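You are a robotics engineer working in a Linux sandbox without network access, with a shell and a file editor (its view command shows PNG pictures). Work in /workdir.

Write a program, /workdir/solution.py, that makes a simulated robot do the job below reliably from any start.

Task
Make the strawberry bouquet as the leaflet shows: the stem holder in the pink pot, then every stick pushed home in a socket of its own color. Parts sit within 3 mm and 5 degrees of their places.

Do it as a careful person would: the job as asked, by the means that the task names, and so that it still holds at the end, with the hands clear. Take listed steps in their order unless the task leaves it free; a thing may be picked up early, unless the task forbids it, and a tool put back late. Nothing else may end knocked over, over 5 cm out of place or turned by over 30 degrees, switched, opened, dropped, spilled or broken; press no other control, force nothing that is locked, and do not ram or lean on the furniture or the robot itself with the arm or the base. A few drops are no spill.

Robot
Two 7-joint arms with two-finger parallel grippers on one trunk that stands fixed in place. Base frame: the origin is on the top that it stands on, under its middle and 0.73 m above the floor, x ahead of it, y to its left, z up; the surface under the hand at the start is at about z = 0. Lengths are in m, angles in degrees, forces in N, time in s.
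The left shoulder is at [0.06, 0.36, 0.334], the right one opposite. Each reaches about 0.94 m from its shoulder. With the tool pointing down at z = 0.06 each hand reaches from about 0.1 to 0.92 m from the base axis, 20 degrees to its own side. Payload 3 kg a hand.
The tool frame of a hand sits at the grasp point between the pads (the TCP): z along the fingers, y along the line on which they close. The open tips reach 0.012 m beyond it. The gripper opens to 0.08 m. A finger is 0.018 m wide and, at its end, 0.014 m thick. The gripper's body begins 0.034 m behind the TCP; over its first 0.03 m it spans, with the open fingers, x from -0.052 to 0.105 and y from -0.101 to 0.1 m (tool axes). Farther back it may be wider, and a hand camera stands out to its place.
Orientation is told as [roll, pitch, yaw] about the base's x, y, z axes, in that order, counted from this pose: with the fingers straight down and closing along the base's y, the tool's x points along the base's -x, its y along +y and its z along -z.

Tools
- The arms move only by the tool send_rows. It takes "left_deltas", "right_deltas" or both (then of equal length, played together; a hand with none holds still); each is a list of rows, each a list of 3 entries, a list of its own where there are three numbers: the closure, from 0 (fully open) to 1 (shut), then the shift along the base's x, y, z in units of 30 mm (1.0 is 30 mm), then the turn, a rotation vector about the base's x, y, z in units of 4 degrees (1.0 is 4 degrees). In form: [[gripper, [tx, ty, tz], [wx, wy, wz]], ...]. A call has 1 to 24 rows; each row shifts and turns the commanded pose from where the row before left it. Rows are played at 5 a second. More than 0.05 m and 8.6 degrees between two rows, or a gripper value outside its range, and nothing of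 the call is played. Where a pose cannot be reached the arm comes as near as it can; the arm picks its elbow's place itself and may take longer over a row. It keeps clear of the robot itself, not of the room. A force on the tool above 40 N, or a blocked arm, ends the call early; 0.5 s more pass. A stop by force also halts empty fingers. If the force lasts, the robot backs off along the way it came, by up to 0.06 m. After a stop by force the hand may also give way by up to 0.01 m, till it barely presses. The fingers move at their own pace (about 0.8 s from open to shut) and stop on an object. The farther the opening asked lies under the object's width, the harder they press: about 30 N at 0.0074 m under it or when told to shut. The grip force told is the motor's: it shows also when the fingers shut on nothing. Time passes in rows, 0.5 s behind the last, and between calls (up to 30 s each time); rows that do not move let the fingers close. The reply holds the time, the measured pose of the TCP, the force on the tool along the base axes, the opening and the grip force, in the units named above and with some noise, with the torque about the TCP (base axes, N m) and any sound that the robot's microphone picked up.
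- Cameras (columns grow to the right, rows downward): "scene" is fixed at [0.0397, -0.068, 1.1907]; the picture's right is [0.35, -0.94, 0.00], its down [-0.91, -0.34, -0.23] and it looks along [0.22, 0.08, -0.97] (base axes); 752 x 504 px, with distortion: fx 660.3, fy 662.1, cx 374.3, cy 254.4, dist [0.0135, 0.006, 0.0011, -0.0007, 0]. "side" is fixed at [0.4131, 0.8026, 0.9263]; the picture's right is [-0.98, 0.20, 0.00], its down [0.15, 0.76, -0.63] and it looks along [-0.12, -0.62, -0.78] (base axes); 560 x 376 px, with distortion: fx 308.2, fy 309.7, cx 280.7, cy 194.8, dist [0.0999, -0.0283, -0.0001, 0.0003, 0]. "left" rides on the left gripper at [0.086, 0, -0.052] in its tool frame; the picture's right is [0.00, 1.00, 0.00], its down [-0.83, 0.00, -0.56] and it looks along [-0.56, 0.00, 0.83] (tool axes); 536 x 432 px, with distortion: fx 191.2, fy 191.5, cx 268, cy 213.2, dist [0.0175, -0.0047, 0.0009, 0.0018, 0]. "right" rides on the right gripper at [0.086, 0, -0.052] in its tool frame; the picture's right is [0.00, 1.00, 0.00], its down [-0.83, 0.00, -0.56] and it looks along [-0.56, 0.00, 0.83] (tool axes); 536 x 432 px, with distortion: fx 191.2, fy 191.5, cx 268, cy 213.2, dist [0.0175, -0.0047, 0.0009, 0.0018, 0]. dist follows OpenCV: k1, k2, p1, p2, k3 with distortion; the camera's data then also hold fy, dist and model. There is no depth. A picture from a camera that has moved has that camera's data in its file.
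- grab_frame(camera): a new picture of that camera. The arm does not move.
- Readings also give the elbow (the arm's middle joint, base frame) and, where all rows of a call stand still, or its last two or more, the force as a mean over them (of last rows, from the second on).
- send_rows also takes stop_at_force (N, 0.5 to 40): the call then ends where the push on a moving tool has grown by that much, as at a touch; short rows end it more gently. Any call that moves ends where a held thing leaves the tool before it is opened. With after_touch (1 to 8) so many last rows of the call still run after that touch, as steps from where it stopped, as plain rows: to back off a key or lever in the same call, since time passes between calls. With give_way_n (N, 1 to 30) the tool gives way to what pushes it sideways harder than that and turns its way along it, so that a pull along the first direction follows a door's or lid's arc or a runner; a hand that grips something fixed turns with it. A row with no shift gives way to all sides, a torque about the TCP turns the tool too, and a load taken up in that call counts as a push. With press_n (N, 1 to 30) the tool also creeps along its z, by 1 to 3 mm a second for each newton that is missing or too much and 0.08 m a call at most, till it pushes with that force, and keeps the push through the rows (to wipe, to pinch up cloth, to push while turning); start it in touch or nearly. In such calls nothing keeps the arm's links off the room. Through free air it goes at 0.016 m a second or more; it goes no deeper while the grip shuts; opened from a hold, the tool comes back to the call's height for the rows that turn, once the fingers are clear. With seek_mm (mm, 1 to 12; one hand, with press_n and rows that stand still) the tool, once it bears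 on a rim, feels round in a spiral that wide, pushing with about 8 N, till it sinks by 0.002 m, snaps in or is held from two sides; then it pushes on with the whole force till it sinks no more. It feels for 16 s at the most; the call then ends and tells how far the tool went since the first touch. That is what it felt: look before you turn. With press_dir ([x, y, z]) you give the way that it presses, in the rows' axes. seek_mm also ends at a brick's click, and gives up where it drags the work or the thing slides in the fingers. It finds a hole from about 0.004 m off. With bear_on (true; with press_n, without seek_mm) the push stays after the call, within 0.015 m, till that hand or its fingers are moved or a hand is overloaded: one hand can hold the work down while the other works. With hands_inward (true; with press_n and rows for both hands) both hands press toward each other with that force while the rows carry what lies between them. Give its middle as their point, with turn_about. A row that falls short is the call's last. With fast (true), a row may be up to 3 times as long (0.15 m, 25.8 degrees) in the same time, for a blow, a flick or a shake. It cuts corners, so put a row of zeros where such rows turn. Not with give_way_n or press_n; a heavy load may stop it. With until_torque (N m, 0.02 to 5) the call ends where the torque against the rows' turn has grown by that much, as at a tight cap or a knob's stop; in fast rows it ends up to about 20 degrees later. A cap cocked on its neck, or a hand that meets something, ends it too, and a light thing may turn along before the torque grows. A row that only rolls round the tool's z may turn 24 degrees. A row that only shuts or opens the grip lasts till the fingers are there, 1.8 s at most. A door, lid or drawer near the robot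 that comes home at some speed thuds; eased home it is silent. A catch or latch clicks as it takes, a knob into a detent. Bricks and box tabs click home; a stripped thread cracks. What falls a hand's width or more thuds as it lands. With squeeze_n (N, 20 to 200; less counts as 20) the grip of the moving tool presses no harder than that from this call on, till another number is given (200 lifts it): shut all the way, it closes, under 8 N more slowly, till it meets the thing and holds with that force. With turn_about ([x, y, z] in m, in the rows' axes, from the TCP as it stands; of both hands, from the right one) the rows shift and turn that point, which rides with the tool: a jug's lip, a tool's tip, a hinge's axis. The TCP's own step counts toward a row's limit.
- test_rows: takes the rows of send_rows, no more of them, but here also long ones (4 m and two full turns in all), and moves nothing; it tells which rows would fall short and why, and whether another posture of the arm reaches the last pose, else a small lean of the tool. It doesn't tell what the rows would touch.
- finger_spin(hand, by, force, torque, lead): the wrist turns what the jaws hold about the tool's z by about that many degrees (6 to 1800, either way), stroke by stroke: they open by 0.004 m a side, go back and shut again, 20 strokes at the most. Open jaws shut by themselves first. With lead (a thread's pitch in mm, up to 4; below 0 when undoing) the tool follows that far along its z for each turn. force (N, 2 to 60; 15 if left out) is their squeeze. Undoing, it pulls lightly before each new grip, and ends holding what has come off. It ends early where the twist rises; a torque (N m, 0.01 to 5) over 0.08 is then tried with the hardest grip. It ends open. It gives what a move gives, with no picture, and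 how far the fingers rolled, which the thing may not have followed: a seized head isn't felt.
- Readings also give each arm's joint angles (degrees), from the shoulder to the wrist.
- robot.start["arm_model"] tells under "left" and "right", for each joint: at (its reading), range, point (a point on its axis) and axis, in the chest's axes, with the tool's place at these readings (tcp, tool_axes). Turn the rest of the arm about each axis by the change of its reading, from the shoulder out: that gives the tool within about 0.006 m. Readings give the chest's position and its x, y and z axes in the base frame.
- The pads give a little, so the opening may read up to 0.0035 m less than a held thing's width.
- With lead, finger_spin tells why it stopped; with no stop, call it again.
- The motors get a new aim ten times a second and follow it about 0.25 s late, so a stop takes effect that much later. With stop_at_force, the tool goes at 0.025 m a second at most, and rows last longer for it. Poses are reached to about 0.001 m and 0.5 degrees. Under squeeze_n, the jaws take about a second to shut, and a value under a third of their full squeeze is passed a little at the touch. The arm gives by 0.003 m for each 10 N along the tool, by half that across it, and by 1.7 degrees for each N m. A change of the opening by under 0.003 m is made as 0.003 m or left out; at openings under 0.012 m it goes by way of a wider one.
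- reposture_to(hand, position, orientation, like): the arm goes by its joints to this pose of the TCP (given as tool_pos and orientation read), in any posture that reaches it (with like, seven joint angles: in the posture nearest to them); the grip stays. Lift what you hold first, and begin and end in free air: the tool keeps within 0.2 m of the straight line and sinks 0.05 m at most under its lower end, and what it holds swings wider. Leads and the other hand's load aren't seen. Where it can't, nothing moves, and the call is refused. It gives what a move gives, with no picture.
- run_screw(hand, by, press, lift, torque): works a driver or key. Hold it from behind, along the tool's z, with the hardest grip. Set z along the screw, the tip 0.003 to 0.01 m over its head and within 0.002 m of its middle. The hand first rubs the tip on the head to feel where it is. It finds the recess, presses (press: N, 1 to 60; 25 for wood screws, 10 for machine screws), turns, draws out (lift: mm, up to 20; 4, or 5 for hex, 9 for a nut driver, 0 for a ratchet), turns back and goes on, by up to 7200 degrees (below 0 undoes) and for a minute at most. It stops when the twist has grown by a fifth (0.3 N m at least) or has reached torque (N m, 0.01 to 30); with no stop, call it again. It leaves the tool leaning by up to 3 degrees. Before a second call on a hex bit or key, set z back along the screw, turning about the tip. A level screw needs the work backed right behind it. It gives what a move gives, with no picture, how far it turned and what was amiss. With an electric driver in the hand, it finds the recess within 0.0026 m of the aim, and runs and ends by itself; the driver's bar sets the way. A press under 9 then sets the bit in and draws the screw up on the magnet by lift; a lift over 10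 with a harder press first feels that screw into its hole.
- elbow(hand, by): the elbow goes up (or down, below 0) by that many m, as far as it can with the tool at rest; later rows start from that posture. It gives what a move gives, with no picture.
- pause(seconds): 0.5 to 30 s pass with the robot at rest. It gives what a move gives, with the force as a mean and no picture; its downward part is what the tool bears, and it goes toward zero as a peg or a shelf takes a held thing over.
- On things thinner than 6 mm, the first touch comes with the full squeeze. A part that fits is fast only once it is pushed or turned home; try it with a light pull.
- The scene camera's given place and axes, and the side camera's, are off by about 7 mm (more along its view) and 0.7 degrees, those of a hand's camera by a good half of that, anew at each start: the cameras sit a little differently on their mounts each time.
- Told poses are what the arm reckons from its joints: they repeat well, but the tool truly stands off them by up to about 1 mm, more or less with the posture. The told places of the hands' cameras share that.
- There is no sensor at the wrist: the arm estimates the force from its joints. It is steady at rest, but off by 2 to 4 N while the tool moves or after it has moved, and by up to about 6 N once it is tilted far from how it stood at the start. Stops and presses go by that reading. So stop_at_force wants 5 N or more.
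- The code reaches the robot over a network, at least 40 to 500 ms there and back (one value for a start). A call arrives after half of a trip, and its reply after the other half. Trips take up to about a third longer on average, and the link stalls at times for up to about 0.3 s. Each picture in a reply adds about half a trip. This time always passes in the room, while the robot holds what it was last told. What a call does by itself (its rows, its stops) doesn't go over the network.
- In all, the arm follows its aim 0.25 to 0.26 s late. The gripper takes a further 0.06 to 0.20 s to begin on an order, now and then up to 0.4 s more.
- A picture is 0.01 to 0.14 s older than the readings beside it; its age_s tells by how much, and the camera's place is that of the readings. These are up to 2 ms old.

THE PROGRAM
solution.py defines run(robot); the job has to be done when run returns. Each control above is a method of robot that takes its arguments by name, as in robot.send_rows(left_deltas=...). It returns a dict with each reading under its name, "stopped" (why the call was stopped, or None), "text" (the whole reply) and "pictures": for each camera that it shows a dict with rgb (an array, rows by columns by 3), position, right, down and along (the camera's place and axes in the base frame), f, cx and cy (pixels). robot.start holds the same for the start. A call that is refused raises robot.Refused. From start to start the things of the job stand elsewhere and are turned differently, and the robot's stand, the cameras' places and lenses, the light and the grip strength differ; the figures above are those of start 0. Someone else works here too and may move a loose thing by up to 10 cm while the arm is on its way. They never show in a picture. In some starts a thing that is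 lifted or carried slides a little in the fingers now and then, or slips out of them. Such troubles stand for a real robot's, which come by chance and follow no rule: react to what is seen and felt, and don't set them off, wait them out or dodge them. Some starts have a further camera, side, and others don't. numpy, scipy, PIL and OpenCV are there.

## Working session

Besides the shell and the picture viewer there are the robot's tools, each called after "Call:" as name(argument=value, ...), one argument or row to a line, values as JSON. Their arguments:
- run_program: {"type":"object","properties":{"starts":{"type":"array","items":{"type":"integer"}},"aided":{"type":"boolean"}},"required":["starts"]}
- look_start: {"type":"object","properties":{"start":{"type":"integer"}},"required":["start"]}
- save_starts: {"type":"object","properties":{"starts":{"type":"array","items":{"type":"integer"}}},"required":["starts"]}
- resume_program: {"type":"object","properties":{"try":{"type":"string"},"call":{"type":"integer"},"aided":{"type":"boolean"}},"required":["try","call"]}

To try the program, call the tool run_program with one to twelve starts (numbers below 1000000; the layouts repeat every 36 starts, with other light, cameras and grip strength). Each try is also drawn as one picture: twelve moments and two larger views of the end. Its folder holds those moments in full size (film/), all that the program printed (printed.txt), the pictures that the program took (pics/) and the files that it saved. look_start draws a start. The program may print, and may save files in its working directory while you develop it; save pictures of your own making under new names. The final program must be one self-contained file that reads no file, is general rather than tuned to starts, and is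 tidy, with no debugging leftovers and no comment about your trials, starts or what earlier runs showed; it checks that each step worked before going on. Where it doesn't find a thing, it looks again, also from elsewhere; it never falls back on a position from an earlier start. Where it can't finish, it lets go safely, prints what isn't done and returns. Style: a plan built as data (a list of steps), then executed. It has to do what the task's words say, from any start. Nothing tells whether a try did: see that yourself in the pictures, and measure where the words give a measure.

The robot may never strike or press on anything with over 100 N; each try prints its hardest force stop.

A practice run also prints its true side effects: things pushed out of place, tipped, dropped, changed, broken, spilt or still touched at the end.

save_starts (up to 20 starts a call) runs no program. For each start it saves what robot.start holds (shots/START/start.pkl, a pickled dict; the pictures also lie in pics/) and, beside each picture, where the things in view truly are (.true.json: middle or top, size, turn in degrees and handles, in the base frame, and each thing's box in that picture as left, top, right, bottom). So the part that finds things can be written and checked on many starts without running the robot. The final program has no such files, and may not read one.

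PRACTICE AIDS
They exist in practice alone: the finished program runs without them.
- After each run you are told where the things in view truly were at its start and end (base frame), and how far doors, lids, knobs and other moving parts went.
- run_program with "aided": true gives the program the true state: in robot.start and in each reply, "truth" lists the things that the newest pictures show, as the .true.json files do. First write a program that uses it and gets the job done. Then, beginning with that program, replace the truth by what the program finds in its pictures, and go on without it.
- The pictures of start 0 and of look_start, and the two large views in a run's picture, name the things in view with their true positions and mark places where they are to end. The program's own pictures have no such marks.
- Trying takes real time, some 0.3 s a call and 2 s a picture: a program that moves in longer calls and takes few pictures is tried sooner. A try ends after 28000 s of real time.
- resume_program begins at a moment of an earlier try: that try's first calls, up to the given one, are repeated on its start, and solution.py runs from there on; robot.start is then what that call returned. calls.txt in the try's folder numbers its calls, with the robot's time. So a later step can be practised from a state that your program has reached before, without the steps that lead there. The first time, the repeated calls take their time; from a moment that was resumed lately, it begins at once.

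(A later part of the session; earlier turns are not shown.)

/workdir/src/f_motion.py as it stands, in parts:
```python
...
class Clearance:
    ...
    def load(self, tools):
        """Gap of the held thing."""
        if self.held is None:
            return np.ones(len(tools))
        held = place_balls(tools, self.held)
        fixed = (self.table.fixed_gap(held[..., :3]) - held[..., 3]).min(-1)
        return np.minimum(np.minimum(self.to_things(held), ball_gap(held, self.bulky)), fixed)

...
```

```bash
cd /workdir && cat src/e_find.py src/f_motion.py
```

```text
# ---------------------------------------------------------------------------- finding the things

CELL = 4 * MM
FLOOR_PLAN = np.stack(np.meshgrid(np.arange(0, 0.9, CELL), np.arange(-0.9, 0.9, CELL), [0], indexing="ij"), -1)[:, :, 0]


def layer(views, height, colours, masks=None, plan=FLOOR_PLAN):
    """A map of how much the views agree on each of the colours at this height."""
    shades = [SHADE[colour] for colour in colours]
    return fuse(views, plan + EZ * height, lambda view, pixels: sample(view.shares[..., shades], pixels)
                .reshape(pixels.shape[:-1] + (-1,)), masks).astype(np.float32)


def contrast(image, inside, outside):
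    """The image's mean over one stencil less its mean over another, at every place."""
    return cv2.filter2D(image, -1, (inside / inside.sum() - outside / outside.sum()).astype(np.float32),
                        borderType=cv2.BORDER_CONSTANT)


def match(image, stencils, reach, yaws, allowed):
    """Where, and how turned, stencils(x, y) give the most contrast: (contrast, frame)."""
    cells = np.arange(-int(reach / CELL), int(reach / CELL) + 1) * CELL
    x, y = np.meshgrid(cells, cells, indexing="ij")
    best = (-1, None)
    for yaw in yaws:
        scores = contrast(image, *stencils(x * np.cos(yaw) + y * np.sin(yaw), y * np.cos(yaw) - x * np.sin(yaw))) * allowed
        cell = np.unravel_index(np.argmax(scores), scores.shape)
        if scores[cell] > best[0]:
            best = (scores[cell], pose(FLOOR_PLAN[cell], spin(2, yaw)))
    return best


def band(x, y, inner, outer):
    return (np.hypot(x, y) >= inner) & (np.hypot(x, y) < outer)


def green_extent(views):
    """How far the table's green is seen to reach: (right, left, front)."""
    green = cv2.morphologyEx((layer(views, 0, ["table"])[..., 0] > 0.3).astype(np.uint8), cv2.MORPH_OPEN, np.ones((7, 7)))
    xs, ys = FLOOR_PLAN[green.sum(1) > 12, 0, 0], FLOOR_PLAN[0, green.sum(0) > 12, 1]
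    if len(xs) == 0 or len(ys) == 0:
        raise Setback("the table is not in sight")
    return ys.min(), ys.max(), xs.max()


class Table:
    """What is known of the table: the walls to its right and front, and the things on it."""

    def __init__(self, right, left, front):
        self.right, self.left, self.front = right, left, front
        self.pot = self.holder = self.leaflet = None
        self.racks, self.sticks = [], []
        # The next workplace, to the left, has a tray and a leaflet of its own.
        self.next_door = [make_block(pose([front - 0.505, left + 0.125, 0]), (0.29, 0.22)),
                          make_leaflet(pose([front - 0.228, left + 0.265, 0]))]

    def inside(self, points, front=0.0):
        return (points[..., 1] > self.right) & (points[..., 1] < self.left) & (points[..., 0] < self.front - front)

    def fixed_gap(self, points):
        return np.min([points[..., 2], points[..., 1] - self.right, self.front - points[..., 0]], 0)

    def things(self):
        return [thing for thing in (self.pot, self.holder, self.leaflet) if thing] + self.racks + self.sticks

    def obstacles(self, *ignored):
        return np.vstack([thing.balls() for thing in self.things() + self.next_door if thing not in ignored])

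    def unseen(self):
        """A roof over the room that things may take up wherever they stand."""
        foot = self.front - 0.275
        roof = grid(span(0.22, foot - 0.05, 0.02), span(self.right + 0.1, self.left, 0.02), [0.155])
        slope = grid(span(foot, self.front - 0.09, 0.015), span(self.right + 0.2, self.left - 0.2, 0.02), [0])
        return balls(np.vstack([roof, slope + np.outer(slope[:, 0] - foot, 1.5 * EZ)]), 0.01)

    @property
    def seated(self):
        return (norm((self.holder.position - self.pot.position)[:2]) < 8 * MM
                and abs(self.holder.position[2] - HOLDER_SEAT) < 3 * MM)

    def free_sockets(self, kind):
        taken = [stick.socket for stick in self.sticks]
        return [socket for socket, (wanted, _) in enumerate(SOCKETS) if wanted is kind and socket not in taken]

    def mouth(self, socket):
        return self.holder.frame @ SOCKETS[socket][1]

    def home(self, socket):
        """The frame of a stick that is pushed home in the socket."""
        return self.mouth(socket) @ pose(EZ * (SOCKETS[socket][0].length - SOCKET_DEPTH))


def find_furniture(table, views):
    """The pot, the racks and the leaflet."""
    on_table = table.inside(FLOOR_PLAN)
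    radius, height = POT_RIM
    score, frame = match(layer(views, height, ["pink"])[..., 0], lambda x, y: (
        band(x, y, radius - 10 * MM, radius), band(x, y, radius + 4 * MM, radius + 14 * MM)), 0.09, [0], on_table)
    if score < 0.12:
        raise Setback("the pot is not in sight")
    table.pot = make_pot(frame)

    wood = layer(views, RACK_HEIGHT, ["wood"])[..., 0]
    for holes in RACK_HOLES:
        def block(x, y):
            beyond = np.maximum(np.abs(x) - holes[0] * RACK_PITCH / 2, np.abs(y) - holes[1] * RACK_PITCH / 2)
            return beyond < 0, (beyond > 0) & (beyond < 0.02)
        score, frame = match(wood, block, 0.17, np.arange(-90, 90, 3) * DEG, on_table)
        if score < 0.25:
            raise Setback("a rack is not in sight")
        table.racks.append(make_block(frame, np.array(holes) * RACK_PITCH))

    def foot(x, y):
        beyond = np.abs(y) - LEAFLET_WIDTH / 2
        return ((x > -0.008) & (x < 0) & (beyond < 0)) | ((np.abs(x) < 0.02) & (beyond > 0) & (beyond < 0.04)), \
            (x > 0) & (x < 0.03) & (beyond < 0)
    score, frame = match(layer(views, 0, ["table"])[..., 0], foot, 0.26, np.arange(-40, 41, 2) * DEG,
                         table.inside(FLOOR_PLAN, front=0.08) & (FLOOR_PLAN[..., 0] > 0.3))
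    if score < 0.3:
        raise Setback("the leaflet is not in sight")
    table.leaflet = make_leaflet(frame)


def find_holder(table, views):
    """The holder, on the table or in the pot."""
    _, frame = match(layer(views, 5 * MM, ["leaf"])[..., 0], lambda x, y: (
        band(x, y, 0, HOLDER_RADIUS), band(x, y, HOLDER_RADIUS, 0.07)), 0.075, [0], table.inside(FLOOR_PLAN))
    spots = np.vstack([place(mouth, np.outer([-4 * MM, -14 * MM], EZ)) for _, mouth in SOCKETS])
    shades = np.repeat([SHADE[kind.socket_colour] for kind, _ in SOCKETS], 2)
    x, y, yaw = grid(span(-6, 6, 3) * MM, span(-6, 6, 3) * MM, np.arange(-45, 45, 2) * DEG).T
    frames = np.vstack([pose(middle + np.outer(x, EX) + np.outer(y, EY), spin(2, yaw))
                        for middle in (frame[:3, 3], table.pot.position + EZ * HOLDER_SEAT)])
    votes = fuse(views, place(frames, spots), lambda view, pixels: sample(view.shares, pixels))
    scores = votes[:, np.arange(len(spots)), shades].mean(1)
    if scores.max() < 0.15:
        raise Setback("the stem holder is not in sight")
    table.holder = make_holder(frames[np.argmax(scores)])


class StickSearch:
    """Finds the sticks one by one, the surest first; what is explained no longer counts as evidence."""

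    def __init__(self, table, views):
        self.table, self.views = table, views
        self.masks = [view.open.copy() for view in views]
        self.explain(table.pot.position + rings([POT_RIM, (0.05, 0)]))
        for thing in (table.leaflet, table.holder):
            for solid in thing.solids:
                if solid.colour != "leaf":
                    self.explain(place(thing.frame, solid.points))

    def explain(self, points):
        for view, mask in zip(self.views, self.masks):
            view.paint(mask, points, 1)

    def missing(self, kind):
        return kind.count - sum(stick.kind is kind for stick in self.table.sticks)

    def nearest(self, point):
        return sorted(self.views, key=lambda view: norm(view.frame[:3, 3] - point))[:9]

    def head_votes(self, sticks):
        """How much of each stick's head shows in its colour."""
        spots = np.array([place(stick.frame, stick.core) for stick in sticks])
        votes = fuse(self.views, spots, lambda view, pixels: sample(view.shares, pixels), self.masks)
        return votes[np.arange(len(sticks)), :, [SHADE[stick.kind.colour] for stick in sticks]].mean(1)

    def shaft_votes(self, kind, head, axes):
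        """How much a shaft shows behind the head, for each direction."""
        spots = head - axes[:, None] * span(28 * MM, kind.length - 4 * MM, 8 * MM)[:, None]
        votes = fuse(self.nearest(head), spots, lambda view, pixels: sample(view.ridges, pixels))
        return np.sort(votes, 1)[:, :int(0.85 * votes.shape[1])].mean(1)

    def settle(self, stick):
        """The guess, turned and fitted to the pictures."""
        if stick.kind.flat:
            turned = [Stick(stick.kind, stick.frame @ pose(axes=spin(2, roll)), stick.racked, stick.socket)
                      for roll in np.arange(0, 180, 10) * DEG]
            stick = turned[np.argmax(self.head_votes(turned))]
        fit([stick], self.nearest(stick.position), (4, 2.5, 1.5))
        return stick

    def standing_guesses(self):
        guesses = [Stick(kind, self.table.home(socket), socket=socket)
                   for socket, (kind, _) in enumerate(SOCKETS) if self.table.seated]
        for rack, holes in zip(self.table.racks, RACK_HOLES):
            feet = grid(*[(np.arange(count) - (count - 1) / 2) * RACK_PITCH for count in holes], [RACK_FLOOR])
            guesses += [Stick(kind, rack.frame @ pose(foot + EZ * kind.length), racked=True)
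                        for foot in feet for kind in KINDS]
        return [self.settle(stick) for stick, vote in zip(guesses, self.head_votes(guesses)) if vote > 0.2]

    def loose_guesses(self):
        table, count = self.table, 6000
        near_table = (FLOOR_PLAN[0, :, 1] > table.right) & (FLOOR_PLAN[0, :, 1] < table.left + 0.15)
        plan = FLOOR_PLAN[FLOOR_PLAN[:, 0, 0] < table.front][:, near_table]
        heights = np.arange(6, 120, 8) * MM
        axes = heading(np.arange(count) * np.pi * (3 - 5 ** 0.5), np.arcsin(np.linspace(-0.65, 1, count)))
        x, y = np.meshgrid(*[np.arange(-8, 9) * CELL] * 2)
        kinds = [kind for kind in KINDS if self.missing(kind)]
        maps = [layer(self.views, height, [kind.colour for kind in kinds], self.masks, plan) for height in heights if kinds]
        for index, kind in enumerate(kinds):
            scores = np.array([contrast(one[..., index], band(x, y, 0, 14 * MM), band(x, y, 0.022, 0.032))
                               + cv2.blur(one[..., index], (5, 5)) for one in maps]) / 2
            peaks = np.argwhere((scores == ndimage.maximum_filter(scores, (5, 7, 7))) & (scores > 0.15))
            for level, row, column in sorted(peaks, key=lambda peak: -scores[tuple(peak)])[:self.missing(kind) + 4]:
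                head = plan[row, column] + EZ * heights[level]
                possible = axes[head[2] - axes[:, 2] * kind.length > -6 * MM]
                votes, tried = self.shaft_votes(kind, head, possible), []
                enough = 0.7 * votes.max()
                while len(tried) < 4 and votes.max() > enough:
                    axis = possible[np.argmax(votes)]
                    votes[possible @ axis > np.cos(12 * DEG)] = 0
                    tried.append(self.settle(Stick(kind, pose(head, axes_from(axis)))))
                yield from tried

    def take_best(self, guesses, needed):
        sharp = {stick: 1 if stick.standing else np.sqrt(support(stick, self.nearest(stick.position)).prod())
                 for stick in guesses}
        while guesses:
            scores = self.head_votes(guesses) * [sharp[stick] for stick in guesses]
            if scores.max() < needed:
                self.table.rest.append((needed, scores.max()))
                return
            best = guesses[np.argmax(scores)]
            best.score = scores.max()
            self.table.sticks.append(best)
            self.explain(place(best.frame, best.solids[0].points))
            self.table.rest += [(needed, c) for s, c in zip(guesses, scores) if not self.missing(best.kind) and s.kind is best.kind and norm(s.position - best.position) > 0.018]
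            guesses = [stick for stick in guesses if self.missing(stick.kind) and norm(stick.position - best.position) > 0.018]

    def run(self):
        self.table.rest = []
        self.take_best(self.standing_guesses(), 0.45)
        self.take_best(list(self.loose_guesses()), 0.12)


def read_table(views, calibrate):
    """A model of the table from the pictures of a survey; the cameras are trued up on the way."""
    table = Table(*green_extent(views))
    cameras = list({view.camera: None for view in views}) if calibrate else []
    find_furniture(table, views)
    things = [table.pot, table.leaflet] + table.racks
    fit(things, views, (7, 5, 3, 2), things + cameras)
    find_holder(table, views)
    fit([table.holder], views, (3, 2, 1.5))
    StickSearch(table, views).run()
    fit(table.things(), views, (2, 1.5), table.things() + cameras + [view.wobble for view in views])
    return table


# ---------------------------------------------------------------------------- keeping clear

POLE = np.vstack([balls(np.linspace([0, 0, 0.1], [-0.17, 0, 0.8], 24), 0.028),
                  balls(np.linspace([-0.08, 0, 0.065], [0.06, 0, 0.065], 8), 0.042), balls([0, 0, 0.02], 0.055)])
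LINK_MARGIN = 12 * MM


class Clearance:
    """Tells how clear one arm, with what it holds, stays of the table's things and the other arm."""

    def __init__(self, arm, table, things, opening, other_arm=None, held=None):
        self.arm, self.table, self.opening, self.held = arm, table, opening, held
        self.things = things
        self.bulky = np.vstack([POLE] if other_arm is None else [POLE, other_arm])
        self.tree = cKDTree(things[:, :3])

    def near(self, points, reach):
        low, high = points.reshape(-1, 3).min(0) - reach, points.reshape(-1, 3).max(0) + reach
        things = np.vstack([self.things, self.bulky])
        return things[((things[:, :3] > low - things[:, 3:]) & (things[:, :3] < high + things[:, 3:])).all(1)]

    def to_things(self, some):
        distance, index = self.tree.query(some[..., :3], k=2, distance_upper_bound=some[..., 3].max() + 0.07)
        radius = np.append(self.things[:, 3], 0)[index]
        return np.minimum((distance - radius).min(-1) - some[..., 3], 0.05).min(-1)

    def hand(self, tools, opening, way_in=0.0, shut_to=None):
        """Gaps of the fingers and of the gripper's body."""
        corners = place(tools, both_fingers(FINGER_CORNERS, opening)), place(tools, BODY_CORNERS)
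        gaps = hand_gaps(tools, opening, self.near(np.concatenate(corners, 1), 0.04 + way_in), way_in, shut_to)
        return [np.minimum(gap, self.table.fixed_gap(points).min(1)) for gap, points in zip(gaps, corners)]

    def load(self, tools):
        """Gap of the held thing."""
        if self.held is None:
            return np.ones(len(tools))
        held = place_balls(tools, self.held)
        fixed = (self.table.fixed_gap(held[..., :3]) - held[..., 3]).min(-1)
        return np.minimum(np.minimum(self.to_things(held), ball_gap(held, self.bulky)), fixed)

    def links(self, postures):
        """Gap of the arm's links, less the margin that they need."""
        frames = self.arm.frames(postures)
        links = self.arm.link_balls(frames)
        moving = links[:, LINK_OF_BALL >= 2]
        hand = place_balls(frames[:, 7], BODY_BALLS[::2] if self.held is None
                           else np.vstack([BODY_BALLS[::2], self.held[::3]]))
        trunk = np.concatenate([links[:, LINK_OF_BALL <= 1], np.broadcast_to(self.arm.foot, (len(links), 3, 4))], 1)
        return np.min([self.to_things(moving), ball_gap(moving, self.bulky),
                       (self.table.fixed_gap(moving[..., :3]) - moving[..., 3]).min(-1),
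                       ball_gap(np.concatenate([links[:, -9:], hand], 1), trunk) + 8 * MM,
                       ball_gap(hand, links[:, 9:17])], 0) - LINK_MARGIN

    def free(self, postures):
        """The least of all gaps, for postures in free air."""
        tools = self.arm.tool(postures)
        return np.min([*self.hand(tools, self.opening), self.load(tools), self.links(postures) + LINK_MARGIN], 0)

    def postures_for(self, tools, near=None, step=8 * DEG, most=3):
        """Clear postures for the tool poses, a few for each: (index of the pose, posture, cost)."""
        index, postures = self.arm.solve(tools, step)
        cost = self.arm.strain(postures)
        if near is not None:
            cost = cost + 0.05 * ((postures - near) ** 2).sum(1)
        order = np.lexsort((cost, index))
        index, postures, cost = index[order], postures[order], cost[order]
        rank = np.arange(len(index)) - np.searchsorted(index, index)
        keep = np.zeros(len(index), bool)
        for ranks in ((0, 2, 4), range(6, 16, 2), range(16, 60, 2)):
            enough = np.bincount(index[keep], minlength=len(tools)) >= most
            tried = np.nonzero(np.isin(rank, ranks) & ~enough[index])[0]
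            if len(tried):
                gap = self.links(postures[tried])
                keep[tried] = gap > 0
                cost[tried] += np.exp(-np.maximum(gap, 0) / 0.01)
        return index[keep], postures[keep], cost[keep]

    def route(self, start, goal, margin=0.022):
        """Waypoints, the goal last, between which the joints can move evenly; None if none are found."""
        ends = np.array([start, goal])
        end_gaps, end_balls = np.maximum(self.free(ends), 0), self.probes(ends)

        def passable(a, b):
            length = norm(np.diff(self.probes(np.linspace(a, b, 5)), axis=0)).max(-1).sum()
            postures = np.linspace(a, b, int(length / 0.02) + 3)
            for some in (postures[2:-1:4], postures[1:-1]):
                if len(some):
                    away = norm(self.probes(some)[:, None] - end_balls).max(-1)
                    needed = np.minimum((0.8 * end_gaps - MM + 0.15 * away).min(1), margin)
                    if (self.free(some) < needed).any():
                        return False
            return True

        if passable(start, goal):
            return [goal]
        random = np.random.default_rng(0)
        trees = [[(start, None)], [(goal, None)]]
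        raised = [self.follow_up(end, height) for height in (0.06, 0.13) for end in ends]
        samples = [q for q in raised if q is not None] + [rest_posture(self.arm)]
        for attempt in range(260):
            if attempt < len(samples):
                sample = samples[attempt]
            else:
                centre = (start + (goal - start) * random.random(7), ends[attempt % 2], samples[-1])[attempt % 3]
                sample = np.clip(centre + random.normal(0, random.uniform(0.1, 0.7), 7),
                                 self.arm.low + 5 * DEG, self.arm.high - 5 * DEG)
            if self.free(sample[None])[0] < (0.005 if attempt < len(samples) else margin):
                continue
            joined = 0
            for tree in trees:
                nearest = np.argsort([norm(node - sample) for node, _ in tree])[:2]
                parent = next((i for i in nearest if passable(tree[i][0], sample)), None)
                if parent is not None:
                    tree.append((sample, parent))
                    joined += 1
            if joined == 2:
                path = self.branch(trees[0])[::-1] + self.branch(trees[1])[1:]
                short = [0]
                while short[-1] < len(path) - 1:
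                    short.append(next(j for j in range(len(path) - 1, short[-1], -1)
                                      if j == short[-1] + 1 or passable(path[short[-1]], path[j])))
                return [path[j] for j in short[1:]]
        return None

    def probes(self, postures):
        """A few points of the arm, to measure how far it moves."""
        frames = self.arm.frames(postures)
        tips = place(frames[:, 7], np.array([[0, 0, 0.1], [0.1, 0, -0.06], [0, 0.1, -0.06], [0, -0.1, -0.06]]))
        return np.concatenate([frames[:, 3:5, :3, 3], tips], 1)

    def follow_up(self, posture, height):
        trail = self.arm.follow(posture, shifted(self.arm.tool(posture), EZ * height), step=0.03)
        return None if trail is None else trail[-1]

    @staticmethod
    def branch(tree):
        nodes, index = [], len(tree) - 1
        while index is not None:
            node, index = tree[index]
            nodes.append(node)
        return nodes


def rest_posture(arm):
    """Hand high above the arm's own side, and the shoulder turned so that it leaves most room for the other arm."""
    return np.array([50, -5, -47, 92, 0, 95, 5] if arm.name == "right" else [-50, -5, 60, 92, 0, 95, 10]) * DEG


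# ---------------------------------------------------------------------------- driving the robot

class Hand:
    """One arm of the robot: its commanded pose, its grip and its camera."""

    def __init__(self, driver, name):
        self.driver, self.name = driver, name
        self.arm = Arm(name, driver.robot.start)
        self.aim = self.tool
        self.closure = 1 - self.opening / FULL_OPENING
        self.held = None  # the thing in the fingers, with its frame in the tool's

    def reading(self, key):
        return np.array(self.driver.readings[f"{self.name}_{key}"], float)

    @property
    def tool(self):
        turn = Rotation.from_euler("xyz", self.reading("orientation"), degrees=True)
        return pose(self.reading("tool_pos"), turn.as_matrix() @ TOOL_DOWN)

    @property
    def posture(self):
        return self.reading("joint angles") * DEG * self.arm.sense

    @property
    def opening(self):
        return float(self.reading("opening"))

    def balls(self):
        own = self.arm.balls(self.posture, self.opening)
        return own if self.held is None else np.vstack([own, place_balls(self.tool, self.held.balls())])

    def send(self, rows, **options):
        rows = [[float(np.clip(self.closure, 0, 1)), (shift / 0.03).tolist(), (turn / (4 * DEG)).tolist()]
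                for shift, turn in rows]
        return self.driver.call("send_rows", **{f"{self.name}_deltas": rows}, **options)

    def move(self, goal, step=0.015, **options):
        """A straight move.  Returns why it stopped early, or None."""
        start = self.aim
        shift, turn = offset(start, goal)
        count = int(np.ceil(max(norm(shift) / step, norm(turn) / (5 * DEG), 1)))
        for first in range(0, count, 24):
            stopped = self.send([(shift / count, turn / count)] * min(24, count - first), **options)
            if stopped:
                share = (self.tool[:3, 3] - start[:3, 3]) @ shift / max(shift @ shift, 1e-12)
                self.aim = between(start, goal, share) if "row's line" in stopped else self.tool
                return stopped
        self.aim = goal
        return None

    def grip(self, opening, squeeze=200):
        self.closure = 1 - opening / FULL_OPENING
        return self.send([(np.zeros(3), np.zeros(3))], squeeze_n=squeeze)

    def swing(self, posture):
        """An even move of the joints, in parts short enough to stay near a straight line."""
        start = self.posture
        for parts in range(1, 12):
            steps = np.linspace(start, posture, 8 * parts + 1)
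            points = self.arm.tool(steps)[:, :3, 3]
            arcs = np.array([points[8 * i:8 * i + 9] for i in range(parts)])
            bulge = norm(arcs - np.linspace(arcs[:, 0], arcs[:, -1], 9, axis=1)).max()
            dip = (arcs[:, [0, -1], 2].min(1) - arcs[..., 2].min(1)).max()
            if bulge < 0.08 and dip < 0.025 and np.abs(posture - start).max() < parts * 100 * DEG:
                break
        for target in steps[8::8]:
            tool = self.arm.tool(target)
            turn = Rotation.from_matrix(tool[:3, :3] @ TOOL_DOWN).as_euler("xyz", degrees=True)
            stopped = self.driver.call("reposture_to", hand=self.name, position=tool[:3, 3].tolist(),
                                       orientation=turn.tolist(), like=(target / DEG * self.arm.sense).tolist())
            self.aim = self.tool if stopped else tool
            if stopped:
                return stopped
            if np.abs(self.posture - target).max() > 15 * DEG:
                return "the arm took another posture"
        return None
```

```bash
cd /workdir && cat src/g_work.py src/h_plan.py; cat dev/env.py dev/t_pick.py dev/survey1.py dev/fake0.py dev/all_find.sh
```

```text
# Where each hand's camera stands in a survey: x, y and which way it is turned.
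STATIONS = {"left": [(0.42, 0.53, -10), (0.28, 0.49, 20), (0.27, 0.31, 0), (0.42, 0.30, -50), (0.41, 0.12, -80),
                     (0.24, 0.14, -30), (0.34, 0.0, 30)],
            "right": [(0.42, -0.40, 10), (0.27, -0.38, 0), (0.24, -0.20, 25), (0.42, -0.20, 60), (0.41, -0.01, 90),
                      (0.22, -0.04, 40), (0.35, 0.08, -20)]}
SURVEY_HEIGHT = 0.295


def aimed_cameras(spots, target, yaws):
    """Tool poses that put the camera on the spots, looking at the target."""
    along = unit(target - spots)
    down = unit(across(heading(yaws), along))
    return pose(spots, np.stack([np.cross(down, along), down, along], -1)) @ invert(CAMERA_MOUNT)


class Workplace:
    """The robot, together with what it knows of the table."""

    def __init__(self, robot):
        self.robot, self.readings = robot, robot.start
        self.hands = {name: Hand(self, name) for name in HANDS}
        self.cameras = {name: Camera() for name in robot.start["pictures"]}
        self.random = np.random.default_rng(0)
        self.table = Table(*green_extent([self.view_of(*named) for named in robot.start["pictures"].items()]))
        self.views = []

    def call(self, control, **arguments):
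        try:
            self.readings = getattr(self.robot, control)(**arguments)
        except self.robot.Refused as refusal:
            return f"refused: {refusal}"
        return self.readings["stopped"]

    def other(self, hand):
        return self.hands[OTHER[hand.name]]

    def view_of(self, camera, picture):
        view = View(picture, self.cameras[camera])
        view.paint_balls(view.open, POLE)
        for hand in self.hands.values():
            body = hand.arm.balls(hand.posture, hand.opening)
            if hand.name == camera:
                view.hide_gripper(hand.opening)
            view.paint_balls(view.open, body[:15] if hand.name == camera else body)
        return view

    def look(self, hand):
        return self.view_of(hand.name, self.robot.grab_frame(camera=hand.name)["pictures"][hand.name])

    def clearance(self, hand, things=None):
        return Clearance(hand.arm, self.table, self.table.obstacles() if things is None else things, hand.opening,
                         self.other(hand).balls(), hand.held and hand.held.balls())

    def travel(self, hand, posture, things=None):
        if np.abs(hand.posture - posture).max() < 0.5 * DEG:
            return
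        route = self.clearance(hand, things).route(hand.posture, posture)
        if route is None:
            raise Setback(f"the {hand.name} hand has no clear way")
        for waypoint in route:
            stopped = hand.swing(waypoint)
            if stopped:
                raise Setback(f"the {hand.name} hand was held up: {stopped}")

    def look_from(self, hand, spot, target, yaw, things):
        """A picture from the nearest viewpoint that can be reached, or None."""
        toward_middle = -np.sign(spot[1])
        changes = grid([0, -0.04], np.array([0, 0.05, 0.1]) * toward_middle, [0, 0.03, 0.06, 0.1, 0.15, 0.2],
                       np.array([0, -25, 25, -55, 55, -90, 90]) * DEG)
        tools = aimed_cameras(spot + changes[:, :3], target, yaw + changes[:, 3])
        clear = self.clearance(hand, things)
        roomy = np.nonzero(np.min([*clear.hand(tools, hand.opening), clear.load(tools)], 0) > 12 * MM)[0]
        index, postures, cost = clear.postures_for(tools[roomy], hand.posture, 10 * DEG, 1)
        changes = changes[roomy[index]]
        for posture in postures[np.argsort(0.5 * cost + 15 * norm(changes[:, :3]) + 0.5 * np.abs(changes[:, 3]))[:3]]:
            if clear.route(hand.posture, posture) is not None:
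                self.travel(hand, posture, things)
                return self.look(hand)
        return None

    def survey_views(self):
        things, views = np.vstack([self.table.obstacles(), self.table.unseen()]), []
        for hand in self.hands.values():
            self.travel(hand, rest_posture(hand.arm))
        for hand in self.hands.values():
            for x, y, yaw in STATIONS[hand.name] + self.random.uniform(-1, 1, (7, 3)) * [0.02, 0.02, 20]:
                views.append(self.look_from(hand, np.array([x, y, SURVEY_HEIGHT]), np.array([x, y, 0]), yaw * DEG, things))
            self.travel(hand, rest_posture(hand.arm), things)
        return [view for view in views if view]


# ---------------------------------------------------------------------------- ways to do things

RUN_UP = 70 * MM  # straight part before a grasp
BACK_OFF = 38 * MM  # straight part after letting go
STAGING = 12 * MM  # height of a stick's tip over its socket where the straight part begins
LIFT = 0.11
PLANTING_ANGLES = np.arange(-30, 41, 10) * DEG
HAND_OVER_COST = 3.0
# A grasp is set by: distance below the head, angle of the tip from the fingers toward the camera, roll round the
# stick, skew of the pads, how far the fingers stop short, how far they stand aside, and their play on either side.
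GRASP_UNITS = np.array([MM, DEG, DEG, DEG, MM, MM, MM])
HEAD_LIMITS = np.array([[0, -115, -360, -65, 0, -3, 3.5], [0, 115, 360, 65, 7, 3, 8]]) * GRASP_UNITS
SHAFT_LIMITS = np.array([[32, -150, -360, -15, 0, -5, 4.5], [140, 150, 360, 15, 9, 5, 9]]) * GRASP_UNITS


@dataclass(eq=False)
class Grasps:
    """Tool poses in a thing's frame, one or a stack of them."""
    tool: np.ndarray
    width: np.ndarray
    opening: np.ndarray
    cost: np.ndarray
    settings: np.ndarray

    def __getitem__(self, index):
        return Grasps(*(column[index] for column in vars(self).values()))

    def __add__(self, more):
        return Grasps(*map(np.concatenate, zip(vars(self).values(), vars(more).values())))

    @property
    def on_head(self):
        return self.settings[..., 0] == 0


@dataclass(eq=False)
class Way:
    """A tool pose that a hand can get to on a straight line from a posture."""
    hand: Hand
    tool: np.ndarray
    posture: np.ndarray
    cost: float
    choice: int


def stick_grasps(kind, settings):
    on_head = settings[:, :1] == 0
    settings = np.where(on_head, np.clip(settings, *HEAD_LIMITS), np.clip(settings, *SHAFT_LIMITS))
    below, angle, roll, skew, short, aside, play = settings.T
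    on_head = on_head[:, 0]
    np.minimum(below, kind.length - 5 * MM, out=below)
    if kind.flat:
        roll[on_head] = np.round(roll[on_head] / (np.pi / 2)) * np.pi / 2
        skew[on_head & (np.abs(np.sin(roll)) < 0.5)] = 0
    tools = pose(np.outer(-below, EZ), spin(2, roll) @ spin(1, -angle) @ TOOL_DOWN @ spin(2, skew))
    points = place(invert(tools[on_head]), HEART if kind.flat else BERRY)
    touching = [side * points[..., 1:2] > (side * points[..., 1:2]).max(1, keepdims=True) - MM for side in (1, -1)]
    one, two = ((points * near).sum(1) / near.sum(1) for near in touching)
    middle, width = np.zeros((len(tools), 3)), np.full(len(tools), 2 * SHAFT_RADIUS)
    middle[on_head], width[on_head] = (one + two) / 2, np.ptp(points[..., 1], axis=1)
    cost = ((below - 55 * MM) / 0.045) ** 2 + ((np.abs(angle) - np.pi / 2) / 0.7) ** 2 + (skew / 0.2) ** 2 + 0.3 * (angle < 0)
    cost[on_head] = (angle_between(one - two, EY) / 0.25) ** 4 + np.abs(skew[on_head])
    cost += tight(10 * MM - short + 2 * MM * on_head, 3 * MM) + tight(play - np.abs(aside), 3 * MM) + (aside / 0.008) ** 2
    return Grasps(tools @ pose(middle + np.outer(aside, EY) - np.outer(short, EZ)), width, width + 2 * play, cost, settings)


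def head_grasps(kind, angles=PLANTING_ANGLES, plays=(5 * MM, 8 * MM)):
    return stick_grasps(kind, grid([0], angles, np.arange(0, 360, 180 if kind.flat else 15) * DEG, [0], [4 * MM], [0], plays))


def shaft_grasps(kind):
    return stick_grasps(kind, grid(np.arange(40, kind.length / MM - 8, 15), [-110, -90, -70, 70, 90, 110],
                                   np.arange(0, 360, 15), [0], [2], [0], [9]) * GRASP_UNITS)


def holder_grasps():
    """From above, by the middle socket."""
    turns = np.arange(0, 360, 7.5) * DEG
    return Grasps(pose(EZ * 47 * MM, spin(2, turns) @ TOOL_DOWN), *np.outer([16 * MM, 32 * MM, 0], np.ones(len(turns))),
                  np.zeros((len(turns), 7)))


def backed(tools, distance=RUN_UP):
    return tools @ pose(-EZ * distance)


def tight(gap, scale):
    return 3 * np.minimum(np.exp(np.minimum(-gap / scale, 3)), 2 + np.abs(gap) / scale * 0.5)


def tightness(fingers, body):
    """A cost for small gaps of the fingers and of the gripper's body; TOO_TIGHT and more where they are too small."""
    return tight(fingers, 3 * MM) + tight(body, 6 * MM) + TOO_TIGHT * ((fingers < MM) | (body < 2 * MM))


TOO_TIGHT = 100.0


class Planner:
    """Looks for ways on the model of the table, with the idle arm at rest."""

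    def __init__(self, table, hands):
        self.table, self.hands = table, hands
        self.random = np.random.default_rng(0)

    def clearance(self, hand, things, held=None):
        idle = self.hands[OTHER[hand.name]].arm
        return Clearance(hand.arm, self.table, things, 0.05, idle.balls(rest_posture(idle), 0.05), held)

    @staticmethod
    def best_way(hand, clear, tools, costs, moves):
        """The cheapest of the tool poses from which the arm can make moves(choice).

        These are lists of poses; the first list leads, backwards, to where the approach begins.
        """
        order = np.argsort(costs)[:(costs < TOO_TIGHT).sum()]
        order = order[np.unique((1.02 ** np.arange(400) - 1) // 0.02).astype(int).clip(max=len(order) - 1)] if len(order) else order
        order = order[np.sort(np.unique(order, return_index=True)[1])]
        best = None
        for batch in np.array_split(order, len(order) // 30 + 1):
            if len(batch) == 0 or best and costs[batch[0]] + 0.3 > best.cost:
                break
            index, postures, strain = clear.postures_for(tools[batch])
            totals = costs[batch[index]] + 0.6 * strain
            for i in np.argsort(totals)[:40]:
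                choice = batch[index[i]]
                if best and totals[i] > best.cost:
                    break
                trails = [hand.arm.follow(postures[i], *move, step=0.02) for move in moves(choice)]
                if trails and all(trail is not None for trail in trails) and clear.links(np.vstack(trails)).min() > -3 * MM:
                    best = Way(hand, tools[choice], trails[0][-1], totals[i], choice)
        return best

    @staticmethod
    def exits(thing, others):
        """Ways to take the thing out of its place without moving others: lists of shifts."""
        if isinstance(thing, Stick) and thing.standing:
            return [[thing.axis * LIFT]]
        ahead = unit(across(thing.axis, EZ))
        side = np.cross(EZ, ahead)
        paths = [[EZ * LIFT]] + [[(way + EZ * rise) * length, way * length + EZ * LIFT]
                                 for length in (0.02, 0.045, 0.08) for rise in (1, 0.15)
                                 for way in (ahead, side, -side, -ahead) if isinstance(thing, Stick)]
        own = thing.balls()
        near = [some[norm(some[:, :3] - thing.position) < 0.25] for some in (other.balls() for other in others)]
        trees = [(cKDTree(some[:, :3]), some[:, 3]) for some in near if len(some)]

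        def gaps(shifts):
            points = (own[:, :3] + shifts[:, None]).reshape(-1, 3)
            found = [tree.query(points, distance_upper_bound=0.06) + (np.append(radii, 0),) for tree, radii in trees]
            return np.array([((distance - radii[index]).reshape(len(shifts), -1) - own[:, 3]).min()
                             for distance, index, radii in found])

        allowed = np.minimum(gaps(np.zeros((1, 3))), MM) - 1.5 * MM
        return list(itertools.islice((path for path in paths if (gaps(along_path(path, 2 * MM)) > allowed).all()), 4))

    def pick(self, thing, going_on, others=None):
        """The best (way, grasp, exit) to pick the thing up, or None.  going_on(hand, grasps) is the cost of what follows."""
        others = [other for other in (others or self.table.things()) + self.table.next_door if other is not thing]
        exits, things = self.exits(thing, others), np.vstack([other.balls() for other in others])
        if not exits:
            return None
        clear = {hand: self.clearance(hand, things) for hand in self.hands.values()}
        room = Clearance(None, self.table, things, 0, np.vstack([hand.arm.foot for hand in clear]))

        def rated(grasps):
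            grasps = grasps[(thing.frame @ grasps.tool)[:, 2, 2] < -0.25]
            own = hand_gaps(grasps.tool, grasps.opening, thing.balls(), RUN_UP)
            grasps = grasps[(own[0] > 0.5 * MM) & (own[1] > 3 * MM)]
            tools = thing.frame @ grasps.tool
            gaps = room.hand(tools, grasps.opening, RUN_UP, grasps.width)
            return replace(grasps, cost=grasps.cost + 0.7 * (1 + tools[:, 2, 2]) + tightness(*gaps))

        def best_of(grasps):
            tools = thing.frame @ grasps.tool

            @cache
            def exit_for(choice):
                return next((path for path in exits if tightness(*room.hand(
                    shifted(tools[choice], along_path(path, 8 * MM)), grasps.width[choice])).max() < TOO_TIGHT), None)

            def moves(choice):
                path = exit_for(choice)
                return [[backed(tools[choice])], shifted(tools[choice], np.array(path))] if path else []

            ways = [self.best_way(hand, clear[hand], tools, grasps.cost + going_on(hand, grasps), moves) for hand in clear]
            way = min(filter(None, ways), key=lambda way: way.cost, default=None)
            return way and (way, grasps[way.choice], exit_for(way.choice))

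        if not isinstance(thing, Stick):
            return best_of(rated(holder_grasps()))
        grasps = rated(head_grasps(thing.kind) + shaft_grasps(thing.kind))
        found = best_of(grasps)
        if found and found[1].cost < 2.5:
            return found
        for limits in (HEAD_LIMITS, SHAFT_LIMITS):
            some = rated(stick_grasps(thing.kind, self.grasps_from_above(thing, limits, 1500)))
            for spread in (0.4, 0.25, 0.15, 0.1):
                luck = self.random.gumbel(0, 8 * spread, len(some.cost))
                seeds = np.repeat(some.settings[np.argsort(some.cost % TOO_TIGHT - luck)[:80]], 6, 0)
                noise = self.random.normal(0, spread, seeds.shape) * [30, 20, 20, 30, 5, 5, 4] * GRASP_UNITS
                some += rated(stick_grasps(thing.kind, seeds + noise * (limits[0] < limits[1])))
            grasps += some
        return best_of(grasps)

    def grasps_from_above(self, stick, limits, count):
        """Random settings for grasps that come more or less from above."""
        settings = self.random.uniform(limits[0], np.minimum(limits[1], [stick.kind.length] + [9] * 6), (count, 7))
        up, side = stick.frame[2, :3], self.random.choice([-1, 1], count)
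        lean = self.random.normal(0, 1, (2, count)) * self.random.choice([4, 12, 30], (2, count)) * DEG
        settings[:, 1] = side * (np.arccos(up[2]) + lean[0])
        settings[:, 2] = np.arctan2(-side * up[1], -side * up[0]) + lean[1]
        return settings

    def plant(self, hand, stick, sockets=None):
        """The best (way, socket) to push the held stick home, or None."""
        table, kind = self.table, stick.kind
        sockets = table.free_sockets(kind) if sockets is None else sockets
        rolls = pose(axes=spin(2, np.arange(0, 360, 180 if kind.flat else 7.5) * DEG))
        homes = np.concatenate([table.home(socket) @ rolls for socket in sockets])
        tools = homes @ invert(stick.frame)
        rise = homes[:, :3, 2] * (SOCKET_DEPTH + STAGING)
        clear, opening = self.clearance(hand, table.obstacles()), kind.thickness + 10 * MM
        costs = tightness(*clear.hand(tools, opening, BACK_OFF))
        for share in (0.5, 1):
            costs += 0.2 * tightness(*clear.hand(shifted(tools, rise * share), opening))
        way = self.best_way(hand, clear, tools, costs,
                            lambda choice: ([shifted(tools[choice], rise[choice])], [backed(tools[choice], BACK_OFF)]))
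        return way and (way, sockets[way.choice // len(rolls)])


def along_path(path, step):
    return np.vstack([np.linspace(a, b, int(norm(b - a) / step) + 2) for a, b in zip([np.zeros(3)] + path, path)])


import sys,time,pickle,glob; sys.path.insert(0,'/workdir')
from lib0 import truth
from mont import mont
for _f in sorted(glob.glob('/workdir/src/*.py')): exec(compile(open(_f).read(),_f,'exec'))
np.set_printoptions(precision=3,suppress=True,linewidth=170)
def survey_views(k):
    st,out=pickle.load(open(f'/workdir/data/{k}.pkl','rb'))
    cams={h:Camera() for h in('left','right','scene','side')}; V=[]
    arms={h:Arm(h,st) for h in HANDS}
    for h,p,r in out:
        v=View(p,cams[h]); v.rgb=cv2.undistort(p['rgb'],v.lens,p['dist']); v.name=h
        if h in HANDS:
            v.hide_gripper(r[h+'_opening'])
            for a in arms.values():
                b=a.balls(np.array(r[a.name+'_joint angles'])*DEG*a.sense,.08)
                v.paint_balls(v.open,b if a.name!=h else b[:15])
            v.paint_balls(v.open,POLE)
        V.append(v)
    return st,[v for v in V if v.name in HANDS],cams,[v for v in V if v.name not in HANDS]
def draw(v,things,scale=2,reach=2,gain=1.3):
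    im=cv2.resize(np.clip(v.rgb[...,::-1]*gain*(.6+.4*v.open[...,None]),0,255).astype('u1'),None,fx=scale,fy=scale,interpolation=cv2.INTER_CUBIC)
    for t in things:
        S=sight(v,t,reach);P,N,o,tr=[np.concatenate([getattr(x,a) for x in S]) for a in('points','normals','offsets','trust')]; px=v.project(place(t.frame,P))[0]
        for p,n,oo,x in zip(px,N,o,tr):
            q=np.clip((p+.5)*scale-.5,-999,9999).round().astype(int)
            cv2.circle(im,(int(q[0]),int(q[1])),1 if scale>1.5 else 0,(0,255,0) if x>.5 and abs(oo)<1 else (0,255,255) if x>.5 else (255,60,0),-1)
    return im
def load_table(k):
    d=pickle.load(open(f'/workdir/data/T{k}.pkl','rb')); T=Table(*d['walls'])
    T.pot=make_pot(d['pot']);T.holder=make_holder(d['holder']);T.leaflet=make_leaflet(d['leaflet'])
    T.racks=[make_block(f,np.array(h)*RACK_PITCH) for f,h in zip(d['racks'],RACK_HOLES)]
    T.sticks=[Stick(KINDS[i],f,r) for i,f,r in d['sticks']]
    return T
def top_map(T,extra=(),s=520,label=''):
    im=np.full((int(.68*s),int(1.25*s),3),(150,180,150),'u1')
    def px(p): return int((.68-p[1])*s),int((.72-p[0])*s)
    col={'gold':(0,200,230),'white':(255,255,255),'red':(0,0,200),'pink':(200,150,255)}
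    B=[(b,(60,100,150)) for t in T.racks+T.next_door[:1] for b in t.balls()]+[(b,(120,120,120)) for t in(T.leaflet,T.next_door[1]) for b in t.balls()]+[(b,(170,130,220)) for b in T.pot.balls()]+[(b,(30,120,30)) for b in T.holder.balls()]+[(b,col[t.kind.colour]) for t in T.sticks for b in t.balls()]+[(b,(90,40,40)) for b in extra]
    for b,c in sorted(B,key=lambda x:x[0][2]+x[0][3]): cv2.circle(im,px(b),max(1,int(b[3]*s)),c,-1)
    cv2.putText(im,label,(4,20),0,.7,(0,0,0),2)
    return im
from lib0 import load
class FH:
    def __init__(s,name,st): s.name=name; s.arm=Arm(name,st); s.posture=rest_posture(s.arm); s.held=None; s.opening=.08
def fake_hands(k):
    st=load(k); return {h:FH(h,st) for h in HANDS}
exec(open('/workdir/dev/env.py').read())
def desc(r):
    if not r: return '--'
    w,g,e=r; return '%.1f%s%s%d%s'%(w.cost,w.hand.name[0],'H' if g.on_head else 'S',g.settings[1]/DEG,'' if len(e)==1 else '*')
for k in map(int,sys.argv[1:]):
    T=load_table(k); H=fake_hands(k); P=Planner(T,H); t=time.time(); out=[]
    r=P.pick(T.holder,lambda h,g:0); out.append('holder '+desc(r))
    T.holder.frame=pose(T.pot.position+EZ*HOLDER_SEAT)
    full=[Stick(kk,T.home(j),socket=j) for j,(kk,_) in enumerate(SOCKETS)]
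    for s in sorted(T.sticks,key=lambda s:KINDS.index(s.kind)):
        if s.standing: continue
        ex=lambda h,g:3*g.on_head; ki=KINDS.index(s.kind)
        base=[T.pot,T.holder,T.leaflet]+T.racks
        now=P.pick(s,ex,base+[o for o in T.sticks if KINDS.index(o.kind)>=ki]+[o for o in full if KINDS.index(o.kind)<ki])
        late=P.pick(s,ex,base+[o for o in T.sticks if KINDS.index(o.kind)>ki]+[o for o in full if KINDS.index(o.kind)<=ki])
        if not now or not late or now[0].cost>9:
            out.append('| %s(%.2f,%.2f) %s %s'%(s.kind.colour,*s.position[:2],desc(now),desc(late))+('' if now or late else ' alone '+desc(P.pick(s,ex,base))))
    print(k,'%.0fs'%(time.time()-t),*out)
def run(robot):
    import pickle
    out=[]
    class W(Workplace):
        def look(self,hand):
            g=robot.grab_frame(camera=hand.name);out.append((hand.name,g['pictures'][hand.name],{k:v for k,v in self.readings.items() if k not in('pictures','truth')}))
            return 1
    w=W(robot); w.survey_views(); print(len(out))
    if type(robot).__name__!='Fake': pickle.dump((robot.start,out),open('survey.pkl','wb'))
import sys,time; sys.path.insert(0,'/workdir')
from lib0 import load
exec(open('solution.py').read())
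class Fake:
    class Refused(Exception): pass
    def __init__(s,k): s.start=load(k); s.r=dict(s.start); s.n=0
    def reposture_to(s,hand,position,orientation,like):
        s.r=dict(s.r); s.r[hand+'_tool_pos']=position; s.r[hand+'_orientation']=orientation; s.r[hand+'_joint angles']=like; s.n+=1; return s.r
    def grab_frame(s,camera):
        T=pose(s.r[camera+'_tool_pos'],Rotation.from_euler('xyz',s.r[camera+'_orientation'],degrees=True).as_matrix()@TOOL_DOWN)@CAMERA_MOUNT
        s.log.append(np.round(T[2,3],2)); return s.start
for k in map(int,sys.argv[1:]):
    t=time.time();f=Fake(k);f.log=[]
    try: run(f)
    except Setback as e: print(e)
    print(k,f.n,'%.1f'%(time.time()-t),*f.log)
export OMP_NUM_THREADS=1; cd /workdir; K=(${@:-$(ls data | grep -E '^[0-9]+.pkl' | sed 's/.pkl//' | sort -n)}); n=$(( (${#K[@]}+1)/2 )); python3 dev/t_find.py ${K[@]:0:n} > /tmp/a.txt & python3 dev/t_find.py ${K[@]:n} > /tmp/b.txt; wait; cat /tmp/a.txt /tmp/b.txt
```

View /workdir/start0/pics/000_scene.png

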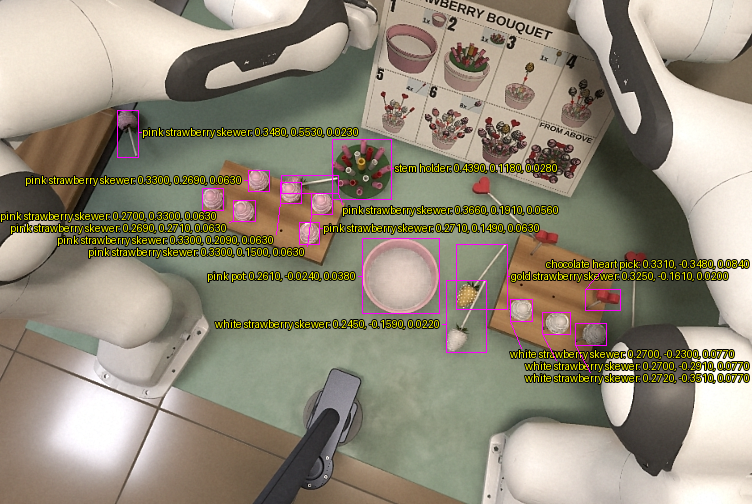

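```bash
cd /workdir && df -h . | tail -1 && du -sh runs data shots && ls runs | tail -5 && ls runs/$(ls runs | tail -1) && ls runs/$(ls runs | tail -1)/pics | head -5 && head -12 runs/$(ls runs | tail -1)/calls.txt | cut -c1-220 && cat dev/t_find.py && python3 - <<'E'
import pickle
st,out=pickle.load(open('/workdir/data/24.pkl','rb'))
print(st.keys()); print(st['truth'][:2]); print(out[0][2]['text'][:900])
E
cp -r src /tmp/src_ctx3; mkdir -p backup && cp -r src backup/src_ctx3
```

```text
/dev/vda        252G  2.3G   79G   3% /
321M	runs
331M	data
161M	shots
011_start20
011_start21
011_start22
011_start23
011_start24
calls.txt
film
film.png
pics
printed.txt
solution.py
000_left.json
000_left.png
000_right.json
000_right.png
000_scene.json
1 1.8 s reposture_to
2 3.3 s reposture_to
3 4.9 s reposture_to
4 5.0 s grab_frame
5 7.4 s reposture_to
6 7.5 s grab_frame
7 9.1 s reposture_to
8 9.2 s grab_frame
9 10.4 s reposture_to
10 12.4 s reposture_to
11 12.5 s grab_frame
12 14.4 s reposture_to
exec(open('/workdir/dev/env.py').read())
def compare(k,T):
    TT=truth(k%36); out=[]
    for name,t in(('pink pot',T.pot),('stem holder',T.holder)):
        c=[x for x in TT if x['name']==name][0]; out.append('%s %s'%(name[:4],np.round((t.position-c['centre'])[:2]*1e3,1)))
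    out.append('yaw %.1f'%((np.degrees(np.arctan2(T.holder.frame[1,0],T.holder.frame[0,0]))-c['yaw']+45)%90-45))
    E=[]
    for x in TT:
        if 'skewer' in x['name'] or 'heart' in x['name']:
            S=[s for s in T.sticks if x['name'].startswith(s.kind.name)]
            D=[s.tip+s.axis*x['size'][2]/2-x['centre'] for s in S]
            if not S: out.append('MISSING '+x['name']); continue
            i=np.argmin(norm(np.array(D))); tilt=np.degrees(np.arccos(S[i].axis[2]))
            E.append(list(D[i]*1e3)+[tilt-x['tilt'],D[i]@S[i].axis*1e3])
            if norm(D[i])>.0035 or abs(tilt-x['tilt'])>4: out.append('BAD %s %s %s tilt %.0f/%d'%(x['name'][:5],x['centre'],np.round(D[i]*1e3),tilt,x['tilt']))
    E=np.array(E); print(k,len(T.sticks),'stand %.2f/%.2f'%(min([1]+[s.score for s in T.sticks if s.standing]),max([0]+[c for n,c in T.rest if n>.3])),'loose %.2f/%.2f'%(min([1]+[s.score for s in T.sticks if not s.standing]),max([0]+[c for n,c in T.rest if n<.3])),'med',np.round(np.median(E,0),1),'sd',np.round(E.std(0),1),*out)
if __name__=='__main__':
  for k in map(int,sys.argv[1:]):
    st,V,cams,_=survey_views(k); t=time.time()
    try: T=read_table(V,True)
    except Setback as e: print(k,e); continue
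    print('%.0fs'%(time.time()-t),end=' ');compare(k,T); 0 and print('    %.1fs'%(time.time()-t),[np.round(np.concatenate(offset(pose(),cams[h].frame))/leeway(1,1),1).tolist() for h in HANDS],'walls %.3f %.3f %.3f'%(T.right,T.left,T.front),'leaflet',T.leaflet.position)
    pickle.dump(dict(walls=(T.right,T.left,T.front),pot=T.pot.frame,holder=T.holder.frame,racks=[r.frame for r in T.racks],leaflet=T.leaflet.frame,sticks=[(KINDS.index(s.kind),s.frame,s.racked) for s in T.sticks],cams={h:cams[h].frame for h in HANDS},wobble=[v.wobble.frame for v in V]),open(f'/workdir/data/T{k}.pkl','wb'))
  mont([draw(V[i],T.things(),1.7) for i in(4,6,9,10)],'/workdir/v/a.png',2)
dict_keys(['stopped', 'text', 'time_s', 'left_tool_pos', 'left_orientation', 'left_force', 'left_moment', 'left_opening', 'left_grip_force', 'left_joint angles', 'left_elbow', 'right_tool_pos', 'right_orientation', 'right_force', 'right_moment', 'right_opening', 'right_grip_force', 'right_joint angles', 'right_elbow', 'chest position', 'chest axes', 'truth', 'pictures', 'arm_model'])
[{'name': 'pink pot', 'centre': [0.256, -0.011, 0.038], 'size': [0.132, 0.13, 0.076], 'yaw': 68.0, 'tilt': 0, 'foot_top_z': [0.0, 0.076]}, {'name': 'stem holder', 'centre': [0.44, 0.122, 0.028], 'size': [0.109, 0.109, 0.055], 'yaw': -90.0, 'tilt': 0, 'foot_top_z': [0.0, 0.055]}]
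time_s: 4.9
left_tool_pos: [0.4625, 0.5005, 0.2029]
left_orientation: [0.1, 34.3, -28.2]
left_force: [-0.3, -1.1, 0.8]
left_moment: [-0.01, -0.22, 0.24]
left_opening: 0.08
left_grip_force: 0.1
left_joint angles: [-37.7, 6.3, 27.4, 130.8, -24.3, 73.6, -24.8]
left_elbow: [0.1681, 0.3962, 0.64]
right_tool_pos: [0.4944, -0.2991, 0.4308]
right_orientation: [0.0, 0.0, 0.0]
right_force: [-1.5, -1.1, 1.1]
right_moment: [0.04, -0.39, -0.15]
right_opening: 0.08
right_grip_force: 0.1
right_joint angles: [7.4, -22.0, 0.5, 127.0, 0.2, 74.9, 7.8]
right_elbow: [0.019, -0.3651, 0.6581]
chest position: [0.0002, -0.0, 0.3339]
chest axes: [[1.0, 0.0, 0.0], [0.0, 1.0, 0.0], [0.0, 0.0, 1.0]]
```

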